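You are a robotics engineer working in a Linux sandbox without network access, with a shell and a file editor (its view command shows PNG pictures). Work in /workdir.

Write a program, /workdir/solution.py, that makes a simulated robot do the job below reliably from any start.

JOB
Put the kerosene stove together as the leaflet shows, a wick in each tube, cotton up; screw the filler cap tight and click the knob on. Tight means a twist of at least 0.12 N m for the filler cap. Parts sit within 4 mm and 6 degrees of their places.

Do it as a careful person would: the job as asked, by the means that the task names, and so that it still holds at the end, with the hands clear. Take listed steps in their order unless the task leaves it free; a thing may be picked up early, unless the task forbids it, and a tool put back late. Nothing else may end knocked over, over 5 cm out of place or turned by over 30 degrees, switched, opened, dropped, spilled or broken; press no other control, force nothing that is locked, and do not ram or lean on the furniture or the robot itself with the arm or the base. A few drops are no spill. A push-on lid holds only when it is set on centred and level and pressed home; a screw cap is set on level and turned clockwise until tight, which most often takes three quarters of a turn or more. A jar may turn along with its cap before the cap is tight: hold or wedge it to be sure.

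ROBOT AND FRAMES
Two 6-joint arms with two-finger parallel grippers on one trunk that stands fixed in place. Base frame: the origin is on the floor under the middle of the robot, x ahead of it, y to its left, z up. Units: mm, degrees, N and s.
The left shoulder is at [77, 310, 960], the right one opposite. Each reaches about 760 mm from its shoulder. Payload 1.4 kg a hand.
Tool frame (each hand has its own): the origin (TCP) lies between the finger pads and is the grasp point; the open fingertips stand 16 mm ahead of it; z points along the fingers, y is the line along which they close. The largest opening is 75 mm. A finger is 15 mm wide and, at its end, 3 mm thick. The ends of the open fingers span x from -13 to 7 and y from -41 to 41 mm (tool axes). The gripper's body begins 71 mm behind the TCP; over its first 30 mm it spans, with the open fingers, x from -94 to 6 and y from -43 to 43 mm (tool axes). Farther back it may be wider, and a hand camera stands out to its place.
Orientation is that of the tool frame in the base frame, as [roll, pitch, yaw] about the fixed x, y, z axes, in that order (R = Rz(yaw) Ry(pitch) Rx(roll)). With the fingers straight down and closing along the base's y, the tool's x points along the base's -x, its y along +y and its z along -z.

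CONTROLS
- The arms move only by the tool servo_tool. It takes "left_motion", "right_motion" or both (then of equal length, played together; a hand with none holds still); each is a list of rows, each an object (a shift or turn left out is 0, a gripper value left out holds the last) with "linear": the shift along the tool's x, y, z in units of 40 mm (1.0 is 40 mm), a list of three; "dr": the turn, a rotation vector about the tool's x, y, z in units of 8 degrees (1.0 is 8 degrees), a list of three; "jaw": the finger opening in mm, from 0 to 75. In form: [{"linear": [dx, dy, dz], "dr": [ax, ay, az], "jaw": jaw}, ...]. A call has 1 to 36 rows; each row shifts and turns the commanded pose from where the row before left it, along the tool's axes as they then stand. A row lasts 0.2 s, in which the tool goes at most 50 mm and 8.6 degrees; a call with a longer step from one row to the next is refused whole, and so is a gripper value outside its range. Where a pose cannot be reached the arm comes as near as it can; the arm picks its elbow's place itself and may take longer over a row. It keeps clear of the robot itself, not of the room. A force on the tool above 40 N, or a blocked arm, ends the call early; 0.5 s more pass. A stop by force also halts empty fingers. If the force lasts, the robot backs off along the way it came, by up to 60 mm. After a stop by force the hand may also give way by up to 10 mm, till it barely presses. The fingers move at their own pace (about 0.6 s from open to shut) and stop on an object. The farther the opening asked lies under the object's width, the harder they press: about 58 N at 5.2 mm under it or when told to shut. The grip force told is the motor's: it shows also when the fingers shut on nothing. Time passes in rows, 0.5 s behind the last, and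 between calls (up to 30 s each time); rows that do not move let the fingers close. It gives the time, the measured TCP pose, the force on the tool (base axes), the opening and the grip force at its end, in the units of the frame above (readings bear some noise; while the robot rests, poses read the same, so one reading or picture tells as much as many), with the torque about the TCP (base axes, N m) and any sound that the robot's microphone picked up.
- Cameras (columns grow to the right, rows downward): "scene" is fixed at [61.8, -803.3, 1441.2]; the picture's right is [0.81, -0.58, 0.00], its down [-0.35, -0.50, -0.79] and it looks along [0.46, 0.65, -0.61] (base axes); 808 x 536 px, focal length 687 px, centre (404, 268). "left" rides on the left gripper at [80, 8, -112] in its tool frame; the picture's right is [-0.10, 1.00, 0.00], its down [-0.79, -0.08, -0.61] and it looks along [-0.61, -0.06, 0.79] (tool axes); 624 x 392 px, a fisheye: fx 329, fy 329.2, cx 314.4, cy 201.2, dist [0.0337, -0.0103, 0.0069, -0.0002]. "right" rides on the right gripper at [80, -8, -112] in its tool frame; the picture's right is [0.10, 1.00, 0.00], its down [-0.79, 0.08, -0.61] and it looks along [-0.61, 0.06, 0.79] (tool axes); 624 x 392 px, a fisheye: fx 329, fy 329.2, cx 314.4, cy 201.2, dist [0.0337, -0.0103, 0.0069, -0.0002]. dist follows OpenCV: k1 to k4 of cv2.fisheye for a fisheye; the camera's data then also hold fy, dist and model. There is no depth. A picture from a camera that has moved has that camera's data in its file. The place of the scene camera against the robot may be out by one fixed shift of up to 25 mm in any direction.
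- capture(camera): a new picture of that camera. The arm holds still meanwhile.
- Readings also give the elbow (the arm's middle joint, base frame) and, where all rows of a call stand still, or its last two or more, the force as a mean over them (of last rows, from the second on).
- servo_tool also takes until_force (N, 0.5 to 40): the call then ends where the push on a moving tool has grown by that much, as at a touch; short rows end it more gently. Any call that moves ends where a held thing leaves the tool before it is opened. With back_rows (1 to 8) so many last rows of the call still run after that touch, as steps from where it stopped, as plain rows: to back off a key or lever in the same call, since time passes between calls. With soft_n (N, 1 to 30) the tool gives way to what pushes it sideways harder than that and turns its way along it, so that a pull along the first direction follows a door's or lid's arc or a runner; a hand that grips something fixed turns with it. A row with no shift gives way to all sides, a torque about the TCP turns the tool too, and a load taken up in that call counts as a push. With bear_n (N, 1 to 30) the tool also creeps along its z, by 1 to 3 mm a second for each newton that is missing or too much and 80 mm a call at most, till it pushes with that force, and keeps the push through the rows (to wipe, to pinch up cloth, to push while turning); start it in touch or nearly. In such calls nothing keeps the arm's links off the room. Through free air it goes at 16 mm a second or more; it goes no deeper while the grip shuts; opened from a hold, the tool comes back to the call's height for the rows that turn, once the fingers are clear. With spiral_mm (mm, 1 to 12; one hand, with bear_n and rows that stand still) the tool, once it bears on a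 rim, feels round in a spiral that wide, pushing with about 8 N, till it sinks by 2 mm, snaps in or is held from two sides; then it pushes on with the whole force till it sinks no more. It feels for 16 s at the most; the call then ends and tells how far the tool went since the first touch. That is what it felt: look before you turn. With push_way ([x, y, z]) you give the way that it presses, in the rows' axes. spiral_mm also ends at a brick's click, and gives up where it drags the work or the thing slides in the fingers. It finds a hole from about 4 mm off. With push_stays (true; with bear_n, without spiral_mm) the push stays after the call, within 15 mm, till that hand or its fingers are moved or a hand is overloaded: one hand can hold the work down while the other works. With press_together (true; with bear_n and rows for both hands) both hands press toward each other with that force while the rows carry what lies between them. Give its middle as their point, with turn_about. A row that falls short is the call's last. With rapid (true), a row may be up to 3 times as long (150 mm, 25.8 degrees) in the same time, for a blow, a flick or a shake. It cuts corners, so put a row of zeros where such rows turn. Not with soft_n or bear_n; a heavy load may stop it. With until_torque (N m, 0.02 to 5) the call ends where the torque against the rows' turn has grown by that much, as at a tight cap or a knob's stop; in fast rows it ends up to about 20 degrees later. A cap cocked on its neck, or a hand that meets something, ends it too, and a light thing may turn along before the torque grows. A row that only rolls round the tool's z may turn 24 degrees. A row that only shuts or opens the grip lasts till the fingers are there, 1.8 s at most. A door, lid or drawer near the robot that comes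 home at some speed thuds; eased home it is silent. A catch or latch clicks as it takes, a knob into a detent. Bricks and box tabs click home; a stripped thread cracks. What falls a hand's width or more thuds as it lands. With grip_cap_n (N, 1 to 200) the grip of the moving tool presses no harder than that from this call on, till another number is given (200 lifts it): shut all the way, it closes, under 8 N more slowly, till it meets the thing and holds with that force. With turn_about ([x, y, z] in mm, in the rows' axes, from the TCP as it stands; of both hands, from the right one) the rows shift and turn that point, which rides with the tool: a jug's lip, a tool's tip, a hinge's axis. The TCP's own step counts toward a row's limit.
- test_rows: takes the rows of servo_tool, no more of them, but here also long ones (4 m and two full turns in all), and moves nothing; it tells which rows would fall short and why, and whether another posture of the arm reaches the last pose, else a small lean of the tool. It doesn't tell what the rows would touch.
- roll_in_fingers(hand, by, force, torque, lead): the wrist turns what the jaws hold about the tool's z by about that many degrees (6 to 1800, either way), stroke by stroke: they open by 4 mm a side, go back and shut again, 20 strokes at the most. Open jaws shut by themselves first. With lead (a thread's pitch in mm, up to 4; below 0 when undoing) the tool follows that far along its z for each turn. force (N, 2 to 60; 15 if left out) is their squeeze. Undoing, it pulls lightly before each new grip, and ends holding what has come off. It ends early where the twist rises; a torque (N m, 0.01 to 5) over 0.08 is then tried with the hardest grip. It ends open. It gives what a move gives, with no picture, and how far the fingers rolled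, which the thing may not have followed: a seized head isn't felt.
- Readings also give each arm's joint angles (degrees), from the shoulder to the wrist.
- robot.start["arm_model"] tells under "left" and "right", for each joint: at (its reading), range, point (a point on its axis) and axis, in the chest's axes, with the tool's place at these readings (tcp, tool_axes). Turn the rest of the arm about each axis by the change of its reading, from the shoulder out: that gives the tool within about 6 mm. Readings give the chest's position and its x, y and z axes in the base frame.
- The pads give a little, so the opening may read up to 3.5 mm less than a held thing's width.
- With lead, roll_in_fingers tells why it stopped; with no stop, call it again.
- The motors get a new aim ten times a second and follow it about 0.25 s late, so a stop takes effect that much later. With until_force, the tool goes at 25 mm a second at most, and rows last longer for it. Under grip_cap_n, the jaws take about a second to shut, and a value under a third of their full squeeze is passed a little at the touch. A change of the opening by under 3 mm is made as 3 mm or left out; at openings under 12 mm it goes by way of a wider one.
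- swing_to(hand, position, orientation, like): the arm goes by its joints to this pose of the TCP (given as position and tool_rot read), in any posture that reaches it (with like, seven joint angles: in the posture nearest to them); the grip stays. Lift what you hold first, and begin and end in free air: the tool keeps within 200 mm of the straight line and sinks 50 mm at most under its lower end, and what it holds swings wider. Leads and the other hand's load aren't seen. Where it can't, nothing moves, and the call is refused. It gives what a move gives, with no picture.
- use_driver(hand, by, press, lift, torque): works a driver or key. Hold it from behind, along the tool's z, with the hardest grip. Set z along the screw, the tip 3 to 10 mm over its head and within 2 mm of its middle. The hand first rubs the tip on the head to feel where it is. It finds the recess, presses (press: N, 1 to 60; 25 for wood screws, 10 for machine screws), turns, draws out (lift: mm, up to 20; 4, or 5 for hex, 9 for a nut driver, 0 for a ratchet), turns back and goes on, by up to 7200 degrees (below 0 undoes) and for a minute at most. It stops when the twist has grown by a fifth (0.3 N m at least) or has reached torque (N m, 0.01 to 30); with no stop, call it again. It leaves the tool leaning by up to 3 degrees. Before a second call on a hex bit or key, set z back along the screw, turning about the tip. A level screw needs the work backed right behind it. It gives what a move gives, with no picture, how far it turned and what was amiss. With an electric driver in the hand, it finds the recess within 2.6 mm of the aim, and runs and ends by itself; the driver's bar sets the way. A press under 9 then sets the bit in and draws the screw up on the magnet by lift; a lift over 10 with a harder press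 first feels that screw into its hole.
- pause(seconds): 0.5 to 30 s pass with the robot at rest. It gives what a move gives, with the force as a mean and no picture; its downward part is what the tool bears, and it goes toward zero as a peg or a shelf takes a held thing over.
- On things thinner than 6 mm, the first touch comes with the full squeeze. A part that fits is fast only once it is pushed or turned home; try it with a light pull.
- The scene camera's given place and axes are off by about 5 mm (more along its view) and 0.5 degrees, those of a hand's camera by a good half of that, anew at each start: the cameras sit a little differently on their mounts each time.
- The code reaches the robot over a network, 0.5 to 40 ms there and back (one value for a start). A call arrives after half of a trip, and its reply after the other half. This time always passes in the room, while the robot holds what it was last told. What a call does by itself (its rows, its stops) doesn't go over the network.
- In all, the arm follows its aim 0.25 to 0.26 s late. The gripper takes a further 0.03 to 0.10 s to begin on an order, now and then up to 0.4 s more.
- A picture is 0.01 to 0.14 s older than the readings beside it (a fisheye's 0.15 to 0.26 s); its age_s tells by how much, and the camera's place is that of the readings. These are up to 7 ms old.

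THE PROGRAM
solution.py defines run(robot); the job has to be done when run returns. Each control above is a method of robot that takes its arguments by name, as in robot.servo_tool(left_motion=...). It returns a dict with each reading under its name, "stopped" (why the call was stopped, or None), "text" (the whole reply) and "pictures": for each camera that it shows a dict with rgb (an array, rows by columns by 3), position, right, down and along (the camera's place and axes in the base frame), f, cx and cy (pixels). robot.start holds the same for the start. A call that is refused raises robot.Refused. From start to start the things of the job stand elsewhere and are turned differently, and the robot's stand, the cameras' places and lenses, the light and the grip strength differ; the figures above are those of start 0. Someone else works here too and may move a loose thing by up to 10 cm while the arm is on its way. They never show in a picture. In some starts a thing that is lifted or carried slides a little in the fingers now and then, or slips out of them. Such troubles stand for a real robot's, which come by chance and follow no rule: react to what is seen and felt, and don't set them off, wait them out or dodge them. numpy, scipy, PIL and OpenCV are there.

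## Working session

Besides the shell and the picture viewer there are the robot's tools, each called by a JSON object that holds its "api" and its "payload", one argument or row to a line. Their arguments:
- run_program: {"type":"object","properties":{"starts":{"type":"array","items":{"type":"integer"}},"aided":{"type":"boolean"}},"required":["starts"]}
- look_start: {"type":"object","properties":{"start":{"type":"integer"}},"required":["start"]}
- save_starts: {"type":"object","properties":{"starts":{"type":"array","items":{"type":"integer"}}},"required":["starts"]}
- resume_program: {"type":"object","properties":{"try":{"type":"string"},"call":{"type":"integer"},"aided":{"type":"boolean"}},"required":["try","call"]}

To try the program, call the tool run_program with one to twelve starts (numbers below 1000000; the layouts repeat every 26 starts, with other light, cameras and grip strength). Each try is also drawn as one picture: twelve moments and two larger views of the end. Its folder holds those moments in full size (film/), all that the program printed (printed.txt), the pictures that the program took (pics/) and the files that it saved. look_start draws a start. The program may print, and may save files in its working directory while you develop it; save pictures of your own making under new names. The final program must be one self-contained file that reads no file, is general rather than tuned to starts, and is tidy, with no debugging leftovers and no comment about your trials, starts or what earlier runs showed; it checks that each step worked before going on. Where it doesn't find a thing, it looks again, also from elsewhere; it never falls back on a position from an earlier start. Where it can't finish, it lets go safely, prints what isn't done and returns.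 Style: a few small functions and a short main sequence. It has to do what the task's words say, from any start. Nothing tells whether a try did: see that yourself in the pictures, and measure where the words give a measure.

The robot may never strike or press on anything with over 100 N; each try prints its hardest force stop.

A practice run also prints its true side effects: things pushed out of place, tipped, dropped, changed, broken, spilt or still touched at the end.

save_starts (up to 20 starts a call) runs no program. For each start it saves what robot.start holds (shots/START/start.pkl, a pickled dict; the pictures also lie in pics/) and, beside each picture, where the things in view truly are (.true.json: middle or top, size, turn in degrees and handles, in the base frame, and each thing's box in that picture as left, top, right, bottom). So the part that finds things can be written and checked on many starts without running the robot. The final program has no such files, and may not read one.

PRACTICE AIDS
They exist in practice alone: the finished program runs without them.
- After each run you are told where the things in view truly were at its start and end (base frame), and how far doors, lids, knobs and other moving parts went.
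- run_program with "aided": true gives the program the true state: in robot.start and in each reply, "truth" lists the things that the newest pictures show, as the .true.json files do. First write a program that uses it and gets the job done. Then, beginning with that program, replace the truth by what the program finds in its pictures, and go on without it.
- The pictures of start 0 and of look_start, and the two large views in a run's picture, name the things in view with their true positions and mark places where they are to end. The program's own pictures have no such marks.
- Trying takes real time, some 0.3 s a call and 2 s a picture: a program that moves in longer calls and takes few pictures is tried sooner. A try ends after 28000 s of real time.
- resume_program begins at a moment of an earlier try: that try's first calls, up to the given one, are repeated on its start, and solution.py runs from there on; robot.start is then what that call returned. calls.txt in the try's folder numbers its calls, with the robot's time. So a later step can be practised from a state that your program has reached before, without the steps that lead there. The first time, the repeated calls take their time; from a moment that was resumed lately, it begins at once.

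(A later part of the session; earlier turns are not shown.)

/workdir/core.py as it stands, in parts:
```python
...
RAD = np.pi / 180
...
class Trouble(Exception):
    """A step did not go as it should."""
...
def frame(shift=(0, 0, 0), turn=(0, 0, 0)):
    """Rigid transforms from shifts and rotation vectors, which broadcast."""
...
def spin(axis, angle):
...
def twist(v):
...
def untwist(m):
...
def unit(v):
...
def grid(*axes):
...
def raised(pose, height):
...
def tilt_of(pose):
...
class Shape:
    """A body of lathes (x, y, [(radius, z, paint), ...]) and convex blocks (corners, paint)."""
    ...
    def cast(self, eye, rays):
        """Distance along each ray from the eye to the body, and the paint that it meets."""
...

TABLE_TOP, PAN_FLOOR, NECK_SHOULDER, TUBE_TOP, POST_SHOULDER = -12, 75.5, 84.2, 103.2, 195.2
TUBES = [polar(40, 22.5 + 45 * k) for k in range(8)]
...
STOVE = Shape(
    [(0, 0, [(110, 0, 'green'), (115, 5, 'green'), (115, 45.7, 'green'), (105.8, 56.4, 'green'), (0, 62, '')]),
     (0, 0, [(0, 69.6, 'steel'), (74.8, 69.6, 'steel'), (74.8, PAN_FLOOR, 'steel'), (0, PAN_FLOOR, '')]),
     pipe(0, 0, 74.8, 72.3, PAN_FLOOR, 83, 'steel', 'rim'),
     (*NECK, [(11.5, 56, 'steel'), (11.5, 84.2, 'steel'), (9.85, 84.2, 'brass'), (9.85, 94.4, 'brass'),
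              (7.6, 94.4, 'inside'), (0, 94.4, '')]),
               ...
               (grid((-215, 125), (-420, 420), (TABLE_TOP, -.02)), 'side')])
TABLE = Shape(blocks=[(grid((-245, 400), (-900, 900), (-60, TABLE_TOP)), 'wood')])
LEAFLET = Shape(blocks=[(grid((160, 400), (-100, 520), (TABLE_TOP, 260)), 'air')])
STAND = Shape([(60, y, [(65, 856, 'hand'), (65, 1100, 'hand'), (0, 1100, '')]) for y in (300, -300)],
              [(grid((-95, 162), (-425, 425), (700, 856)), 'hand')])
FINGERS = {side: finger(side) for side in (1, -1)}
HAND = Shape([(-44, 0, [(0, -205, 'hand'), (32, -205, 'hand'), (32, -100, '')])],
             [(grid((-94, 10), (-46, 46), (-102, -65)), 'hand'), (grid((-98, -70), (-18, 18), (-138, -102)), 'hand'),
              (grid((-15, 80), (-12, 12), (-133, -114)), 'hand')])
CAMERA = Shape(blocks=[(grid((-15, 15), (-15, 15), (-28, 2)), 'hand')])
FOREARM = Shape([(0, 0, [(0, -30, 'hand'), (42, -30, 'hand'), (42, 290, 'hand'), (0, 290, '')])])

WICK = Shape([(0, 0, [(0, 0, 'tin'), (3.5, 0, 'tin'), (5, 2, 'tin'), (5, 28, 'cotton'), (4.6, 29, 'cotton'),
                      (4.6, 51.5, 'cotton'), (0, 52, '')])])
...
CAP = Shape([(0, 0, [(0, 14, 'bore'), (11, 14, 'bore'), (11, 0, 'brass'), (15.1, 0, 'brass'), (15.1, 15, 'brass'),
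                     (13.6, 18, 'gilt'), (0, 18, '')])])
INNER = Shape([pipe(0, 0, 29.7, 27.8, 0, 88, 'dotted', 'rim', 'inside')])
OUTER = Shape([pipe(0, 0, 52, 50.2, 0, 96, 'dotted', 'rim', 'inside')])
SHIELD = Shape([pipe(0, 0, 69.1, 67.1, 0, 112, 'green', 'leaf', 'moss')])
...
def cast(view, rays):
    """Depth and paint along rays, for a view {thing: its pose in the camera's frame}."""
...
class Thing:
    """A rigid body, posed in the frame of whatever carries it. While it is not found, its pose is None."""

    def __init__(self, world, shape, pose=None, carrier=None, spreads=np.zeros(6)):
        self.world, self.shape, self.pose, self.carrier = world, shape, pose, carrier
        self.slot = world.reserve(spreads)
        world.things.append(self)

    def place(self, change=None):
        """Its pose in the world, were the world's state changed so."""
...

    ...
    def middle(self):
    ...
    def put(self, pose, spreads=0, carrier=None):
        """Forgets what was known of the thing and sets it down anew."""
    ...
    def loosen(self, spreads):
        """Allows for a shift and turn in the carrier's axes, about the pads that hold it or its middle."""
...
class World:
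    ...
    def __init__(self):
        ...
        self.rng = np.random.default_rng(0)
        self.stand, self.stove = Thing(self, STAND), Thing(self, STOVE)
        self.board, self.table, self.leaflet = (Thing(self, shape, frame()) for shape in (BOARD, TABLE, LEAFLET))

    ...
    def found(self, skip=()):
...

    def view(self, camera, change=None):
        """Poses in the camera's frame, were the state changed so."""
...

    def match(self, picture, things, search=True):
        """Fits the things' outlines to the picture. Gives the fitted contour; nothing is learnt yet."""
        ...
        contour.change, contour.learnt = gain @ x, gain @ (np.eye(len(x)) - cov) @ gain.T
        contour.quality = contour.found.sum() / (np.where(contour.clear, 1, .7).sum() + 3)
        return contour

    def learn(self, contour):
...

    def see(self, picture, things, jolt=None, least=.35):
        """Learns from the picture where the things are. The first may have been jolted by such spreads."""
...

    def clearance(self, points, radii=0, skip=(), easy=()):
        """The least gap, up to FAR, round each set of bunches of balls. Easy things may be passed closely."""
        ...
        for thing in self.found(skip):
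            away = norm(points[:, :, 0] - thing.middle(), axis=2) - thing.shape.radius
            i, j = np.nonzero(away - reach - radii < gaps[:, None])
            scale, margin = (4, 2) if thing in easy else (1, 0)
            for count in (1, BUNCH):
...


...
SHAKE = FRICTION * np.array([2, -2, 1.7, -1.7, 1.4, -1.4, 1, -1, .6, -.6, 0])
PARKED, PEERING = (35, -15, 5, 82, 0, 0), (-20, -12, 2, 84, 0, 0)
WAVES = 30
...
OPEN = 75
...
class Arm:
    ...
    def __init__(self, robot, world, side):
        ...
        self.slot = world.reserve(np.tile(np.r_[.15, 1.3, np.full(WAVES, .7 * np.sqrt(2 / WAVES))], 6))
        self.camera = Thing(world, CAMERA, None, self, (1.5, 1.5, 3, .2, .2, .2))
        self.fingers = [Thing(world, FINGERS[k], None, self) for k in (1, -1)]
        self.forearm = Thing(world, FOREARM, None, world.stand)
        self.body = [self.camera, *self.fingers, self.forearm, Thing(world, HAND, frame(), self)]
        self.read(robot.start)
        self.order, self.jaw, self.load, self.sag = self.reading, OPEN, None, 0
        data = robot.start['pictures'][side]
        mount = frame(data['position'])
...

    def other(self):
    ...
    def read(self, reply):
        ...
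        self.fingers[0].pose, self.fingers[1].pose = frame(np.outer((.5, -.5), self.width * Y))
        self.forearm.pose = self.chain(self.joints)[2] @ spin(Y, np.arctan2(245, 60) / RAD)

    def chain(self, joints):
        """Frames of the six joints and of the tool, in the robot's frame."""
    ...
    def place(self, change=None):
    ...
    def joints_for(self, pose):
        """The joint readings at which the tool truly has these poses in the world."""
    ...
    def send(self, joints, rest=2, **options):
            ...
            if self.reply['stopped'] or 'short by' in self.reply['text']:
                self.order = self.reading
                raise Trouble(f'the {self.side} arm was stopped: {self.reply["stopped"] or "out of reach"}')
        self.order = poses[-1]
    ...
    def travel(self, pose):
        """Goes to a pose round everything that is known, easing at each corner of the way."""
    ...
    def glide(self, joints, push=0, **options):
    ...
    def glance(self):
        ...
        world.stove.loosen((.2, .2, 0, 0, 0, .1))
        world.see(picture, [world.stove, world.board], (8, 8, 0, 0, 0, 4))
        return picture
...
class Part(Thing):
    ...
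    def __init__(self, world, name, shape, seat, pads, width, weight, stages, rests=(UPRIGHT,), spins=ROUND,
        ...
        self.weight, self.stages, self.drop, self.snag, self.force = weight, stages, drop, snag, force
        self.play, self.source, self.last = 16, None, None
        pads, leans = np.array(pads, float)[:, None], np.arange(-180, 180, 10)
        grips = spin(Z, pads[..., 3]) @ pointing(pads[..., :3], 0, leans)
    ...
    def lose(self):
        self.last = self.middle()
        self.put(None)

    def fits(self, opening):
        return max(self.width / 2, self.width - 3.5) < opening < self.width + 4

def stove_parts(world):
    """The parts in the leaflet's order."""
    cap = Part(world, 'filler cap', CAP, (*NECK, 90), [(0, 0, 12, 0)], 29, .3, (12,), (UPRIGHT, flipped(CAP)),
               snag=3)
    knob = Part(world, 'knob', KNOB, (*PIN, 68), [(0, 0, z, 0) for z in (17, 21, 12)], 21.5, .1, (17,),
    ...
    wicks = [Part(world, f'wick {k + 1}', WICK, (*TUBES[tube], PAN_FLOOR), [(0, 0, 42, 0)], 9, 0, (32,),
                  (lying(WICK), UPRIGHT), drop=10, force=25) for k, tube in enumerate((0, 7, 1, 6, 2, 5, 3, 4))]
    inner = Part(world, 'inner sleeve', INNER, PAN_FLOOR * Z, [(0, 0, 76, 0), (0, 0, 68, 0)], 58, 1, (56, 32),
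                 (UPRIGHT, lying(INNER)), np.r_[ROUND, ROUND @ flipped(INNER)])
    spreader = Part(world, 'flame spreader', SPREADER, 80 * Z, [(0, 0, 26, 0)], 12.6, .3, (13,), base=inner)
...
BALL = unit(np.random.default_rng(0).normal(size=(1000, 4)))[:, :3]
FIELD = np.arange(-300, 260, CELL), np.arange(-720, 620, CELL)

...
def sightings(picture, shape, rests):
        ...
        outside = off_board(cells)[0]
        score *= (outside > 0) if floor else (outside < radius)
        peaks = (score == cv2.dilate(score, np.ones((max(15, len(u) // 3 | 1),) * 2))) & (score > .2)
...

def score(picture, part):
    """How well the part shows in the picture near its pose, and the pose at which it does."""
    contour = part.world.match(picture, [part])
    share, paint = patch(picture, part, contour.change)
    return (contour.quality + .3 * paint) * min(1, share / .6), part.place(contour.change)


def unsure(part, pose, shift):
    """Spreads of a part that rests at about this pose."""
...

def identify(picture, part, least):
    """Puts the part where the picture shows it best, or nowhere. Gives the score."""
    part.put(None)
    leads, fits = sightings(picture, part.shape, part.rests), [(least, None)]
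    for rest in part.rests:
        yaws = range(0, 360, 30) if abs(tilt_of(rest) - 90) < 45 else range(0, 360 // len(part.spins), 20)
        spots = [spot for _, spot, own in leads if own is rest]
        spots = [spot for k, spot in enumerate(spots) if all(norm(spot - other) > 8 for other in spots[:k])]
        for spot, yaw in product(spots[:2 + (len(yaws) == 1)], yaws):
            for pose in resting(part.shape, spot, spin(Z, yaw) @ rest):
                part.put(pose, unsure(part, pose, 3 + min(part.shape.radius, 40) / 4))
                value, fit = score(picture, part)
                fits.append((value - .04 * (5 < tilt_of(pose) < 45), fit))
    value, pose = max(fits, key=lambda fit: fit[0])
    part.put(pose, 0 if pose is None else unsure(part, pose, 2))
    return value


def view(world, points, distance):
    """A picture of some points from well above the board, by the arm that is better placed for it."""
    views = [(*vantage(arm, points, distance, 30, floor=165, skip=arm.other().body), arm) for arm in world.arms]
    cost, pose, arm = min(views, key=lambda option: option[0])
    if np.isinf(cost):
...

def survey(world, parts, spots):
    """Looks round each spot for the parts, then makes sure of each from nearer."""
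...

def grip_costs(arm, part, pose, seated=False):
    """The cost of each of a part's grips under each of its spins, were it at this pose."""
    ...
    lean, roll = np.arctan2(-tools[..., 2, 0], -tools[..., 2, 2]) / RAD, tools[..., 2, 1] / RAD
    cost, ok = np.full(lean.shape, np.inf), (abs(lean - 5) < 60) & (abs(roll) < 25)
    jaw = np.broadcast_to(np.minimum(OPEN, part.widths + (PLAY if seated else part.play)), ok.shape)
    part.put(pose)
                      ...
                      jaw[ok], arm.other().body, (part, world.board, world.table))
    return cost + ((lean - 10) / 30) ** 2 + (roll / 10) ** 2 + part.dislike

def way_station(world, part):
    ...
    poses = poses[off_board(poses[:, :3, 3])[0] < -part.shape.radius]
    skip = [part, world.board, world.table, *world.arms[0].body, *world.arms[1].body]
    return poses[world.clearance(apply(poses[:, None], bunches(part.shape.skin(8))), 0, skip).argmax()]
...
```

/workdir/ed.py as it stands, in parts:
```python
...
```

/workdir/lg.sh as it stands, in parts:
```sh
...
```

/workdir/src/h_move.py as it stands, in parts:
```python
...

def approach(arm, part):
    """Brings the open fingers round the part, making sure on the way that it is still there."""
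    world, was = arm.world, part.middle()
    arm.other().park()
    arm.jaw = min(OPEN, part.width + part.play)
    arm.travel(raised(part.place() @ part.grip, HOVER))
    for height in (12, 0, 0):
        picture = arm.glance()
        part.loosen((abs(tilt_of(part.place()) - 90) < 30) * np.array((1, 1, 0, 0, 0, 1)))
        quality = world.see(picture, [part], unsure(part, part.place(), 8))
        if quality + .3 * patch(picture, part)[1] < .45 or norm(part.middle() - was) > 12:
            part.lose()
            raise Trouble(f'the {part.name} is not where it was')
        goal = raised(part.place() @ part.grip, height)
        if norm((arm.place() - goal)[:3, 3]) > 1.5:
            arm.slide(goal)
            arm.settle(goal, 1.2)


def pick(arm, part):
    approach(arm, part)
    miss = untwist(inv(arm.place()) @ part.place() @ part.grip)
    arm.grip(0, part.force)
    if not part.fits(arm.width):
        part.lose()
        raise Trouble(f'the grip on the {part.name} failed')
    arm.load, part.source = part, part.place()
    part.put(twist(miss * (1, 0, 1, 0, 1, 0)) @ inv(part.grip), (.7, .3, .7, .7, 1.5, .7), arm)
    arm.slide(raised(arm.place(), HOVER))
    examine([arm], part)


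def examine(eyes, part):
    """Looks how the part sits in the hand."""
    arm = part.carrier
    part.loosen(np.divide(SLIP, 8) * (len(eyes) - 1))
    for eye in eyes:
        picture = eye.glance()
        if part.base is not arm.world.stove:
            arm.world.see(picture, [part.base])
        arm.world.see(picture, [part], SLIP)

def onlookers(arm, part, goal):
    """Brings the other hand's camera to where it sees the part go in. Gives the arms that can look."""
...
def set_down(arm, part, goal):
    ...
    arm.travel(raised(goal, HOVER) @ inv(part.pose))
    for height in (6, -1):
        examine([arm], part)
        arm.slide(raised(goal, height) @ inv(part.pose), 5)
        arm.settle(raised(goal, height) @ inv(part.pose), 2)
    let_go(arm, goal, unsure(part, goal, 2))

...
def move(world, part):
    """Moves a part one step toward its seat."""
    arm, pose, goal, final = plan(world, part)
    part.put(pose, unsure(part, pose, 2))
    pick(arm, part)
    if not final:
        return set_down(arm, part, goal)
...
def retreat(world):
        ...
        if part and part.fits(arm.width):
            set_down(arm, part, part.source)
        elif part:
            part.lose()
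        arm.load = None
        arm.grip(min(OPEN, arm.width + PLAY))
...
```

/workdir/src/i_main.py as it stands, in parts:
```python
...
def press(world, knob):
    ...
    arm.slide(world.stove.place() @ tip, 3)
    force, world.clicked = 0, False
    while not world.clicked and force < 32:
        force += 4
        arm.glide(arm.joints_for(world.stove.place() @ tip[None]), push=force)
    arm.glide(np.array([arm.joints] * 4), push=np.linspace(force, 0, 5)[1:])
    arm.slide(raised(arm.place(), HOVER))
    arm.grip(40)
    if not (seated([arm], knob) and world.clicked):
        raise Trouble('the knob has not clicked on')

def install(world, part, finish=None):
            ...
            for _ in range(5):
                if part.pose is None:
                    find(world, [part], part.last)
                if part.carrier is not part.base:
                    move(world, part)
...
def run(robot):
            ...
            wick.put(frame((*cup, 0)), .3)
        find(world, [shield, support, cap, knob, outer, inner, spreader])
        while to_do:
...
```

```bash
cd /workdir && for s in 27 33; do ./lg.sh runs/026_start$s | grep -B7 -A9 "grip on the heat" | cut -c1-170; done; ./lg.sh runs/025_start5 | grep -B5 -A3 " p218 " | cut -c1-150;  ./lg.sh runs/026_start50 | grep -B8 -A3 "left the" | cut -c1-250
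```

```text
< seated 3.9s True [1.2 -0.1 -0.5 -0.1 0.3 0]
> plan c629 heat shield
< plan 0.3s right pick(yaw -0 lean 40) place(yaw 70 lean 40) pad [0 68.5 102] w 3.5+16 final True [2 -0.6 75.5]
> pick c629 heat shield right
 p230 c632 r heat shield 0.72 0.72 d [1.2 -0.6 0.1 0 0 -0] at [35.8 -237.3 56.4] true[-1.8 1.3 -0.4] t0/0
 p231 c637 r heat shield 0.77 0.77 d [-0.1 -0.1 0 0 0 0] at [35.7 -237.5 56.5] true[-1.7 1.5 -0.5] t0/0
 p232 c640 r heat shield 0.75 0.76 d [-0.1 0 0 0 0 0] at [35.6 -237.6 56.5] true[-1.6 1.6 -0.5] t0/0
PRINT the grip on the heat shield failed; trying again
> retreat c641
> find c646
 p233 identify heat shield 0.84 [34.2 -272.7 56.4] true[-1.2 0.7 -0.4] t0/0
 p234 identify heat shield 0.80 [34.2 -272.5 56.4] true[-1.2 0.5 -0.4] t0/0
< find 8.7s ok
> plan c650 heat shield
< plan 0.2s right pick(yaw -10 lean 40) place(yaw 60 lean 40) pad [-1.9 68.5 104.3] w 3.5+16 final True [0.1 -0.6 75.5]
> pick c650 heat shield right
 p235 c652 r heat shield 0.71 0.71 d [1 0.2 0.1 0 0 -0] at [35.2 -272.5 56.5] true[-2.2 0.5 -0.5] t0/0
< seated 2.6s True [0.9 -0.4 -0.6 -0.2 0.5 0]
> plan c770 heat shield
< plan 0.2s right pick(yaw 10 lean 40) place(yaw 60 lean 40) pad [0 68.5 102] w 3.5+16 final True [0 -1.5 75.5]
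> pick c770 heat shield right
 p245 c772 r heat shield 0.70 0.70 d [0.3 -0.4 0.6 0 0 -0.1] at [31.1 -221.8 56.3] true[-1.1 1.8 -0.3] t0/0
 p246 c777 r heat shield 0.69 0.69 d [-0.1 0.1 0.1 0 0 0] at [31 -221.8 56.5] true[-1 1.8 -0.5] t0/0
 p247 c779 r heat shield 0.71 0.72 d [0 0 0 0 0 -0] at [31 -221.8 56.4] true[-1 1.8 -0.4] t0/0
PRINT the grip on the heat shield failed; trying again
> retreat c781
> find c786
 p248 identify heat shield 0.87 [34 -247.3 55.6] true[0 1.3 0.4] t0/0
 p249 identify heat shield 0.85 [34.9 -247.8 55.6] true[-0.9 1.8 0.4] t0/0
< find 7.9s ok
> plan c790 heat shield
< plan 0.2s right pick(yaw 10 lean 40) place(yaw 60 lean 40) pad [0 68.5 102] w 3.5+16 final True [-0.3 -1 75.5]
> pick c790 heat shield right
 p250 c792 r heat shield 0.03 0.03 d [0 0 0 0 0 -0] at [34.9 -247.8 55.6] true[-43.9 -78.2 0.4] t0/0
 p213 c596 r outer sleeve 0.85 0.86 d [-0.9 0 0.1 0 0.7 0] at [1.5 0.9 153.2] true[0 0.4 -0.2] t0/0
 p214 c598 l outer sleeve 0.73 0.57 d [-6.9 -0.1 0.4 -0.1 4.4 0.1] at [5.5 4.5 147.4] true[0.1 1.2 1.6] t4/2
 p215 c599 r outer sleeve 0.86 0.88 d [-2.5 0 0.5 0 2 0.1] at [5 4.7 148.5] true[0.6 0.6 0.5] t4/4
 p216 c602 l outer sleeve 0.82 0.83 d [1 0.1 -0.1 0.1 -0.7 -0] at [1.6 2.2 154.8] true[0.9 0.5 0.2] t0/1
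 p217 c603 r outer sleeve 0.88 0.88 d [-0.9 0 0 0 0.7 0] at [1.7 1.5 154.7] true[0.9 0.9 0.3] t0/0
 p218 c605 l outer sleeve 0.44 0.59 d [-7.9 -1.5 1.5 -1 3.8 -0.1] at [7 6 147.5] true[-0.4 1.7 1.5] t4/1
 p219 c606 r outer sleeve 0.85 0.85 d [-3 1.3 1 0.8 2.9 0.2] at [5.9 6.2 148.5] true[0.9 1.4 0.5] t4/4
 p220 c611 l outer sleeve 0.84 0.86 d [1 0.1 -0.2 0.1 -0.5 0] at [2.2 3 155.8] true[0.4 1 0.2] t0/1
 p221 c612 r outer sleeve 0.91 0.75 d [-0.6 0 0.1 0 0.5 0] at [2 3.2 156.2] true[0.7 0.4 -0.2] t0/0
< plan 2.4s right pick(yaw 30 lean 4) place(yaw 140 lean -30) pad [1.5 0 14.6] w 29.0+16 final True [-88 29.1 90]
> pick c189 filler cap right
 p51 c191 r filler cap 0.69 0.67 d [0 0.3 -0.1 0.9 0 0.5] at [-226.5 85.1 4.4] true[-0.5 -0.1 -1.4] t35/37
 p52 c194 r filler cap 0.58 0.53 d [0 -0.1 0.4 0.3 -0.2 0.2] at [-226.7 85 4.7] true[-0.3 0 -1.7] t35/37
 p53 c196 r filler cap 0.65 0.67 d [-0.1 0 0 0 0.4 -0.1] at [-226.7 85 4.7] true[-0.3 0 -1.7] t35/37
 p54 c199 r filler cap 0.73 0.73 d [-0.1 0.1 0.1 -0.1 0.7 -0] at [-228.6 84 42.2] true[0.6 0 -1.2] t35/36
< pick 22.8s width 28.9 force 55.7
> insert c199 filler cap right
 NOTE call 200 stopped in row 10 (right hand): the held thing left the tool; the commanded pose is now the measured one ['stopped in row 10 (right hand): the held thing left the tool; the commanded pose is now the measured one'] [-35.1, -14.7, 0.0, 9
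PRINT the right arm was stopped: stopped in row 10 (right hand): the held thing left the tool; the commanded pose is now the measured one; trying again
PRINT gave up on the filler cap Not done: filler cap, knob, wick 1, wick 2, wick 3, wick 4, wick 5, wick 6, wick 7, wick 8, inner sleeve, flame spreader, outer sleeve, heat shield, pan support
> retreat c200
END 759s cpu 78s calls 205 pics 54
```

```bash
cd /workdir && cat runs/02[56]_*/log.txt | awk '/^> pick/{n=$4} /^< pick/{w[n]=w[n] " " $5} END{for(k in w) print k, substr(w[k],1,150)}'; grep -h "^< insert" runs/02[56]_*/log.txt | awk '{print $5}' | sort | uniq -c; cat runs/02[56]_*/log.txt | awk '/^> insert/{n=$4; c=substr($3,2)} /^ *p[0-9]+ c/{last=substr($2,2)} /^< insert/{w[n]=w[n] " " last-c} END{for(k in w) print k, substr(w[k],1,260)}'
```

```text
pan  3.7 3.6 3.7 3.8 3.7 3.6 3.8 3.8
inner  58.5 57.0 57.7 58.5 58.4 57.8 56.9 57.0 57.0 58.2 58.2 58.7
wick  9.0 9.0 8.8 9.0 8.8 9.0 8.8 8.8 9.0 9.0 9.0 9.0 9.0 9.0 9.0 9.0 8.9 9.1 9.1 9.0 9.0 9.0 9.1 8.9 8.9 8.9 8.9 8.8 9.0 9.0 9.0 9.0 8.8 9.0 9.2 9.0 9.2 9
heat  2.6 3.3 2.9 3.2 2.3 3.0 1.9 2.8
flame  12.5 12.3 12.4 12.5 12.4 12.5 12.4 12.6
knob  21.1 21.9 21.6 28.8 21.8 20.7 21.1 22.0 21.5 21.2 21.2 21.4 20.5 21.2 21.9 21.4 21.4 27.8 21.3 22.0 21.6
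filler  28.6 28.5 28.9 28.5 28.5 28.8 29.0 28.5 29.0 28.6 28.9 28.6 28.6 28.6 28.9 28.8
outer  2.0 2.7 2.8 2.2 1.8 2.0 2.2 2.8
      2 1
    132 2
pan  17 21 13 14 26 13 21 25
inner  30 21 20 22 20 20 18 31
wick  15 18 27 21 13 18 13 24 14 18 21 10 14 13 14 13 18 14 15 16 16 19 23 20 46 19 24 13 31 21 18 21 14 31 19 20 16 23 12 27 18 17 12 19 24 13 14 15 13 18 13 11 17 17 13 16 13 14 24 13 19 14 32 13 24 15 16 11 15 14 14 16 17 14
heat  69 68 29 25 27 27 27 40
flame  32 11 10 14 17 13 15 20
knob  12 18 21 43 13 15 14 21 19 12
filler  14 22 10 14 12 10 12 10 23 11
outer  97 61 41 28 33 24 29 26
```

```bash
cd /workdir && python3 - <<'E'
from ed import *
# ---- shapes
sub('b_shapes', """FOREARM = Shape([(0, 0, [(0, -30, 'hand'), (42, -30, 'hand'), (42, 290, 'hand'), (0, 290, '')])])
""", """LIMBS = [Shape([(0, 0, [(0, -30, 'hand'), (42, -30, 'hand'), (42, end, 'hand'), (0, end, '')])])
         for end in (300, 290, 105, 105)]
""", "TABLE = Shape(blocks=[(grid((-245, 400), (-900, 900), (-60, TABLE_TOP)), 'wood')])",
 "TABLE = Shape(blocks=[(grid((-245, 400), (-900, 900), (-60, TABLE_TOP)), 'wood')])")
# ---- world
sub('d_world', '''    """A rigid body, posed in the frame of whatever carries it. While it is not found, its pose is None."""

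    def __init__(self, world, shape, pose=None, carrier=None, spreads=np.zeros(6)):
        self.world, self.shape, self.pose, self.carrier = world, shape, pose, carrier
''', '''    """A rigid body, posed in the frame of whatever carries it. While it is not found, its pose is None.

    The arms keep farther from it by its berth."""

    def __init__(self, world, shape, pose=None, carrier=None, spreads=np.zeros(6), berth=0):
        self.world, self.shape, self.pose, self.carrier, self.berth = world, shape, pose, carrier, berth
''',
"self.stand, self.stove = Thing(self, STAND), Thing(self, STOVE)", "self.stand, self.stove = Thing(self, STAND, berth=12), Thing(self, STOVE)",
"        contour.quality = contour.found.sum() / (np.where(contour.clear, 1, .7).sum() + 3)\n",
"        contour.quality, contour.surprise = contour.found.sum() / (np.where(contour.clear, 1, .7).sum() + 3), x @ x\n",
"away = norm(points[:, :, 0] - thing.middle(), axis=2) - thing.shape.radius", "away = norm(points[:, :, 0] - thing.middle(), axis=2) - thing.shape.radius - thing.berth",
"(4, 2) if thing in easy else (1, 0)", "(4, 2) if thing in easy else (1, thing.berth)")
between('d_world', "    def see(self", "    def clearance", '''    def see(self, pictures, things, jolt=None):
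        """Learns where the things are, and gives how well each picture shows them.

        The first thing may have been jolted by such spreads; that is believed only on good evidence."""
        before, outcomes = (self.state, self.cov, [thing.pose for thing in self.things]), []
        for doubt in (0, .12)[:1 if jolt is None else 2]:
            self.recall(*before)
            things[0].loosen(jolt if doubt else 0)
            contours = []
            for picture in pictures:
                contours.append(self.match(picture, things))
                if contours[-1].quality > .35:
                    self.learn(contours[-1])
            worth = np.mean([contour.quality - .01 * contour.surprise for contour in contours]) - doubt
            outcomes.append((worth, contours, (self.state, self.cov, [thing.pose for thing in self.things])))
        _, contours, after = max(outcomes, key=lambda outcome: outcome[0])
        self.recall(*after)
        return [contour.quality for contour in contours]

    def recall(self, state, cov, poses):
        self.state, self.cov = state.copy(), cov.copy()
        for thing, pose in zip(self.things, poses):
            thing.pose = pose

''')
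# ---- arm
sub('e_arm', """        self.camera = Thing(world, CAMERA, None, self, (1.5, 1.5, 3, .2, .2, .2))
        self.fingers = [Thing(world, FINGERS[k], None, self) for k in (1, -1)]
        self.forearm = Thing(world, FOREARM, None, world.stand)
        self.body = [self.camera, *self.fingers, self.forearm, Thing(world, HAND, frame(), self)]
""", """        self.camera = Thing(world, CAMERA, None, self, (1.5, 1.5, 3, .2, .2, .2))
        self.fingers = [Thing(world, FINGERS[k], None, self) for k in (1, -1)]
        self.limbs = [Thing(world, shape, None, world.stand) for shape in LIMBS]
        self.body = [self.camera, *self.fingers, *self.limbs, Thing(world, HAND, frame(), self)]
        for thing in self.body:
            thing.berth = 15
""", "        self.forearm.pose = self.chain(self.joints)[2] @ spin(Y, np.arctan2(245, 60) / RAD)\n",
"""        for limb, joint, slant in zip(self.limbs, self.chain(self.joints)[1:], (0, np.arctan2(245, 60) / RAD, 90, 0)):
            limb.pose = joint @ spin(Y, slant)
""", "                self.order = self.reading\n", "                self.order, self.sag = self.reading, 0\n",
"world.see(picture, [world.stove, world.board], (8, 8, 0, 0, 0, 4))", "world.see([picture], [world.stove, world.board], (8, 8, 0, 0, 0, 4))")
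E
grep -n "\.see(" src/*.py | cut -c1-160
```

```text
src/e_arm.py:236:        world.see([picture], [world.stove, world.board], (8, 8, 0, 0, 0, 4))
src/f_find.py:149:        world.see(arm.look(), arm.fingers)
src/h_move.py:15:        quality = world.see(picture, [part], unsure(part, part.place(), 8))
src/h_move.py:45:            arm.world.see(picture, [part.base])
src/h_move.py:46:        arm.world.see(picture, [part], SLIP)
src/h_move.py:111:    quality = max([part.world.see(eye.glance(), [part], (3, 3, 8, 3, 3, 0)) for eye in eyes])
src/i_main.py:23:        world.see(arm.glance(), [cap])
```

```bash
cd /workdir && python3 - <<'E'
from ed import *
sub('e_arm', "PARKED, PEERING = (35, -15, 5, 82, 0, 0), (-20, -12, 2, 84, 0, 0)", "PARKED = 35, -15, 5, 82, 0, 0")
# ---- parts
sub('e_parts', """        self.play, self.source, self.last = 16, None, None
""", """        self.play, self.source, self.last = 16, None, None
""", """        self.last = self.middle()
        self.put(None)
""", """        self.last = self.place()
        self.put(None)

    def keep_way_up(self):
        \"\"\"A sleeve looks the same from both ends. It is taken to lie as it last did, or as toppled off the board.\"\"\"
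        way = off_board(self.middle())[1] if self.last is None else self.last[:3, 2]
        if self.shape in (INNER, OUTER, SHIELD) and tilt_of(self.pose) > 45 and self.pose[:3, 2] @ way < 0:
            self.pose = self.pose @ flipped(self.shape)
""", "max(self.width / 2, self.width - 3.5) < opening", "max(.7, self.width - 3.5) < opening",
"""29, .3, (12,), (UPRIGHT, flipped(CAP)),
               snag=3)""", """29, .3, (12,),
               (UPRIGHT, lying(CAP), flipped(CAP)), snag=3)""",
"(lying(WICK), UPRIGHT), drop=10", "(lying(WICK),), drop=10",
"""[(0, 0, 76, 0), (0, 0, 68, 0)], 58, 1, (56, 32),
                 (UPRIGHT, lying(INNER)), np.r_[ROUND, ROUND @ flipped(INNER)])""", """[(0, 0, z, 0) for z in (76, 68, 50)], 58, 1, (56, 32),
                 (UPRIGHT, lying(INNER)))""")
# ---- find
sub('f_find', "FIELD = np.arange(-300, 260, CELL), np.arange(-720, 620, CELL)", "FIELD = np.arange(-300, 260, CELL), np.arange(-680, 620, CELL)",
"score *= (outside > 0) if floor else (outside < radius)", "score *= (outside > 0) & (outside < 190) & (cells[..., 0] > TABLE_EDGE) if floor else (outside < radius)")
sub('b_shapes', "TABLE_TOP, PAN_FLOOR, NECK_SHOULDER, TUBE_TOP, POST_SHOULDER = -12, 75.5, 84.2, 103.2, 195.2",
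 "TABLE_EDGE, TABLE_TOP = -245, -12\nPAN_FLOOR, NECK_SHOULDER, TUBE_TOP, POST_SHOULDER = 75.5, 84.2, 103.2, 195.2", "grid((-245, 400), (-900, 900)", "grid((TABLE_EDGE, 400), (-900, 900)")
between('f_find', "def score(picture", "def unsure(", '''def score(picture, part):
    """How well the part shows in the picture near its pose, how much outline speaks for it, and the fitted pose."""
    contour = part.world.match(picture, [part])
    share, paint = patch(picture, part, contour.change)
    return (contour.quality + .3 * paint) * min(1, share / .6), (contour.found - .4).sum(), part.place(contour.change)


''')
between('f_find', "def identify(", "def view(", '''def identify(picture, part, least):
    """Puts the part where the picture shows it best, or nowhere. Gives the score."""
    part.put(None)
    leads, fits = sightings(picture, part.shape, part.rests), []
    poses = [] if part.last is None else [part.last, part.base.place() @ part.seat]
    for rest in part.rests:
        yaws = range(0, 360, 30) if abs(tilt_of(rest) - 90) < 45 else range(0, 360 // len(part.spins), 20)
        spots = [spot for _, spot, own in leads if own is rest]
        spots = [spot for k, spot in enumerate(spots) if all(norm(spot - other) > 8 for other in spots[:k])]
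        for spot, yaw in product(spots[:2 + (len(yaws) == 1)], yaws):
            poses += resting(part.shape, spot, spin(Z, yaw) @ rest)
    for pose in poses:
        part.put(pose, unsure(part, pose, 3 + min(part.shape.radius, 40) / 4))
        value, proof, fit = score(picture, part)
        fits.append((value - .04 * (5 < tilt_of(pose) < 45), proof, fit))
    least = max([least] + [fit[0] - .08 for fit in fits])
    value, _, pose = max((fit for fit in fits if fit[0] > least), key=lambda fit: fit[1], default=(0, 0, None))
    part.put(pose, 0 if pose is None else unsure(part, pose, 2))
    return value


''')
between('f_find', "def survey(", None, '''def confirm(world, part, leads):
    """Looks at the leads from nearer, the best first, until two views agree on where the part is."""
    for _, spot in sorted(leads, key=lambda lead: -lead[0])[:3]:
        value = identify(view(world, spot + part.shape.radius * BALL[:60] * (.8, .8, .3), 280), part, .5)
        if value and any(value + other > 1.25 and norm(at - part.middle()) < 18 for other, at in leads):
            return part.keep_way_up()
        part.put(None)


def survey(world, parts, spots):
    """Looks round each spot for the parts, then makes sure of each."""
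    leads = {part: [] for part in parts}
    for spot in spots:
        picture = view(world, spot + grid((-120, -40, 40, 120), (-100, 0, 100), (10,)), 380)
        for part in parts:
            value = identify(picture, part, .45)
            leads[part] += [(value, part.middle())] if value else []
        for part in parts:
            part.put(None)
    for part in parts:
        confirm(world, part, leads[part])


def find(world, parts):
    """Looks for the parts: first near where they last were, then all over the board and beside it."""
    rounds = [[part.last[:3, 3] * (1, 1, 0)] for part in parts if part.last is not None] * 2
    rounds += [[(-80, y, 0) for y in (260, 20, -200, -420)], [(-40, y, 0) for y in (-520, -310, -100, 140, 380)]] * 2
    for spots in rounds:
        parts = [part for part in parts if part.pose is None]
        if parts:
            survey(world, parts, spots)


def stand_fits(picture):
    """Where the robot would stand if each green patch in the picture were the stove: (quality, pose)."""
    world, fits = picture.camera.world, []
    stand, leads = world.stand.pose, sightings(picture, STOVE, [UPRIGHT])
    world.stove.put(UPRIGHT, (1, 1, 0, 0, 0, .5))
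    for _, spot, _ in leads[:6]:
        pose = frame(-spot) @ stand
        for _ in range(2):
            world.stand.put(pose, (15, 15, 5, .2, .2, 2))
            contour = world.match(picture, [world.stove, world.board])
            pose = world.stand.place(contour.change)
        fits.append((contour.quality, pose))
    world.stand.put(stand)
    world.stove.put(None)
    return fits


def find_stove(world):
    """Calibrates the cameras on the fingers, and learns from the stove where the robot stands."""
    for swing in (-20, -35, -5):
        fits = []
        for arm in sorted(world.arms, key=lambda arm: -abs(arm.reading[1, 3])):
            arm.travel(arm.pose_at((swing, -12, 2, 84, 0, 0)))
            picture = arm.look()
            world.see([picture], arm.fingers)
            fits += [(*fit, arm) for fit in stand_fits(picture) if fit[0] > .45]
        if fits:
            _, pose, arm = max(fits, key=lambda fit: fit[0])
            world.stand.put(pose, (8, 8, 3, .2, .2, 1))
            world.stove.put(UPRIGHT, (1, 1, 0, 0, 0, .5))
            return arm.glance(), arm.other().glance()
    raise Trouble('not found: stove')


''')
# ---- plan
sub('g_plan', """    cost, ok = np.full(lean.shape, np.inf), (abs(lean - 5) < 60) & (abs(roll) < 25)
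""", """    cost, ok = np.full(lean.shape, np.inf), (abs(lean) < 66) & (abs(roll) < 25)
""", """    return cost + ((lean - 10) / 30) ** 2""", """    if not seated:
        cost[ok] += 12 * hidden(part, (tools[ok] @ arm.camera.pose)[:, :3, 3] - 15 * Z)
    return cost + ((lean - 10) / 30) ** 2""", '''def grip_costs(''', '''def hidden(part, places):
    """Whether something other than the arms stands between the part and each of these places."""
    world, rays = part.world, places - part.middle()
    view = {thing: frame(-part.middle()) @ thing.place() for thing in world.found([part, *world.moving()])}
    return cast(view, unit(rays))[0] < norm(rays, axis=1)


def grip_costs(''', "skip = [part, world.board, world.table, *world.arms[0].body, *world.arms[1].body]", "skip = [part, world.board, world.table, *world.moving()]")
sub('d_world', "    def view(self, camera", '''    def moving(self):
        return [thing for arm in self.arms for thing in arm.body]

    def view(self, camera''')
# ---- move
between('h_move', "def approach(", "def onlookers(", '''def approach(arm, part):
    """Brings the open fingers round the part, making sure on the way that it is still there."""
    world, was = arm.world, part.middle()
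    arm.other().park()
    arm.jaw = min(OPEN, part.width + part.play)
    arm.travel(raised(part.place() @ part.grip, HOVER))
    for height in (12, 0, 0):
        picture = arm.glance()
        part.loosen((abs(tilt_of(part.place()) - 90) < 30) * np.array((1, 1, 0, 0, 0, 1)))
        quality, = world.see([picture], [part], unsure(part, part.place(), 8))
        if quality + .3 * patch(picture, part)[1] < .4 or norm(part.middle() - was) > 12:
            leave(arm, part, f'the {part.name} is not where it was')
        goal = raised(part.place() @ part.grip, height)
        if norm((arm.place() - goal)[:3, 3]) > 1.5:
            arm.slide(goal)
            arm.settle(goal, 1.2)


def leave(arm, part, why):
    """Draws the open hand straight up off a part that has to be looked for again."""
    rise = (part.place() @ part.grip)[2, 3] + HOVER - arm.place()[2, 3]
    part.lose()
    arm.grip(min(OPEN, part.width + part.play))
    arm.slide(raised(arm.place(), rise))
    raise Trouble(why)


def pick(arm, part):
    approach(arm, part)
    miss = untwist(inv(arm.place()) @ part.place() @ part.grip)
    arm.grip(0, part.force)
    if not part.fits(arm.width):
        leave(arm, part, f'the grip on the {part.name} failed')
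    arm.load, part.source, arm.world.clicked = part, part.place(), False
    part.put(twist(miss * (1, 0, 1, 0, 1, 0)) @ inv(part.grip), (.7, .3, .7, .7, 1.5, .7), arm)
    arm.slide(raised(arm.place(), HOVER))
    examine([arm], part)


def examine(eyes, part):
    """Looks how the part sits in the hand."""
    world, pictures = part.world, [eye.glance() for eye in eyes]
    part.loosen(np.divide(SLIP, 8) * (len(eyes) - 1))
    if part.base is not world.stove:
        world.see(pictures, [part.base])
    world.see(pictures, [part], SLIP)


''')
sub('h_move', """    for height in (6, -1):
        examine([arm], part)
        arm.slide(raised(goal, height) @ inv(part.pose), 5)
        arm.settle(raised(goal, height) @ inv(part.pose), 2)
""", """    for height in (20, 6, -1):
        examine([arm], part)
        arm.slide(raised(goal, height) @ inv(part.pose), 5)
        arm.settle(raised(goal, height) @ inv(part.pose), 1 if height > 0 else 3)
""", "quality = max([part.world.see(eye.glance(), [part], (3, 3, 8, 3, 3, 0)) for eye in eyes])", "quality = max(part.world.see([eye.glance() for eye in eyes], [part], (3, 3, 8, 3, 3, 0)))",
"""            set_down(arm, part, part.source)
        elif part:
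            part.lose()
""", """            set_down(arm, part, part.source)
        if part:
            part.lose()
""", '''    """Moves a part one step toward its seat."""
''', '''    """Moves a part one step toward its seat."""
    find(world, [part])
    if part.pose is None:
        raise Trouble(f'the {part.name} is not to be seen')
''')
sub('i_main', "world.see(arm.glance(), [cap])", "world.see([arm.glance()], [cap])", """    force, world.clicked = 0, False
    while not world.clicked and force < 32:
        force += 4
        arm.glide(arm.joints_for(world.stove.place() @ tip[None]), push=force)
""", """    for force in range(4, 36, 4):
        arm.glide(arm.joints_for(world.stove.place() @ tip[None]), push=force)
        if world.clicked:
            break
""", """    if not (seated([arm], knob) and world.clicked):
""", """    if not world.clicked:
        if not seated([arm], knob):
            knob.lose()
""", """                if part.pose is None:
                    find(world, [part], part.last)
""", "", "[shield, support, cap, knob, outer, inner, spreader]", "[shield, support, knob, cap, outer, inner, spreader]")
E
sed -n '/^def retreat/,$p' src/h_move.py; sed -n '/^def install/,$p' src/i_main.py
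```

```text
def retreat(world):
    """Puts back what a hand still holds, opens both hands and parks them, the last to come first."""
    for arm in (world.mover, world.mover.other()):
        part = arm.load
        arm.send([], rest=4)
        if part and part.fits(arm.width):
            set_down(arm, part, part.source)
        if part:
            part.lose()
        arm.load = None
        arm.grip(min(OPEN, arm.width + PLAY))
        arm.park()


def install(world, part, finish=None):
    """Brings a part to its seat and finishes it there; after trouble, starts over from where it is."""
    for attempt in range(8):
        try:
            if attempt:
                retreat(world)
            for _ in range(5):
                if part.carrier is not part.base:
                    move(world, part)
            if part.carrier is part.base:
                return finish and finish(world, part)
        except Trouble as trouble:
            print(f'{trouble}; trying again')
            part.dislike += world.rng.uniform(0, 2, len(part.dislike))
    raise Trouble(f'gave up on the {part.name}')


def run(robot):
    world = World()
    world.stand.put(frame((-450, 0, -752)))
    world.arms = [Arm(robot, world, side) for side in ('left', 'right')]
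    cap, knob, wicks, inner, spreader, outer, shield, support = stove_parts(world)
    to_do = [cap, knob, *wicks, inner, spreader, outer, shield, support]
    try:
        find_stove(world)
        for wick, cup in zip(wicks, CUPS):
            wick.put(frame((*cup, 0)), .3)
        find(world, [shield, support, knob, cap, outer, inner, spreader])
        while to_do:
            install(world, to_do[0], {cap: tighten, knob: press}.get(to_do[0]))
            to_do.pop(0)
    except (Trouble, robot.Refused) as trouble:
        print(f'{trouble}. Not done: ' + ', '.join(part.name for part in to_do))
    try:
        retreat(world)
    except (Trouble, robot.Refused) as trouble:
        print(f'{trouble}; the hands may not be clear')
```

```bash
cd /workdir && ls && wc -l src/* && cat mk.sh
```

```text
arm0.py
ba.py
baf.py
base.py
core.py
dev.py
ed.py
err8.pkl
exp1.py
exp2.py
exp3.py
fake.py
geo.json
geo0.py
hyp0.pkl
hyp1.pkl
lg.sh
log.txt
mk.sh
off.py
pics
pv.py
replay.py
rp.py
runs
see0.py
shapefit.py
shots
sm.sh
solution.py
src
src_ok025
src_old1
start0
t1.py
t10.py
t11.py
t12.py
t13.py
t14.py
t15.py
t16.py
t17.py
t18.py
t19.py
t2.py
t20.py
t21.py
t22.py
t23.py
t24.py
t25.py
t26.py
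t27.py
t28.py
t29.py
t3.py
t30.py
t31.py
t32.py
t33.py
t34.py
t35.py
t36.py
t37.py
t38.py
t4.py
t5.py
t6.py
t7.py
t8.py
t9.py
tools.py
v
x1.py
x10.py
x2.py
x3.py
x4.py
x5.py
x6.py
x7.py
x8.py
x9.py
xcommon.py
xlax.py
xlog.py
xrun.py
xsend.py
zo.py
   88 src/a_math.py
  178 src/b_shapes.py
  132 src/c_see.py
  131 src/d_world.py
  246 src/e_arm.py
   77 src/e_parts.py
  185 src/f_find.py
  102 src/g_plan.py
  154 src/h_move.py
  100 src/i_main.py
 1393 total
#!/bin/sh
# ./mk.sh            -> final solution.py ;  ./mk.sh extra.py ... -> core + extras
cd /workdir; cat src/[a-z]_*.py > core.py; cat core.py "$@" > solution.py; python3 -c "import ast;ast.parse(open('solution.py').read())"
```

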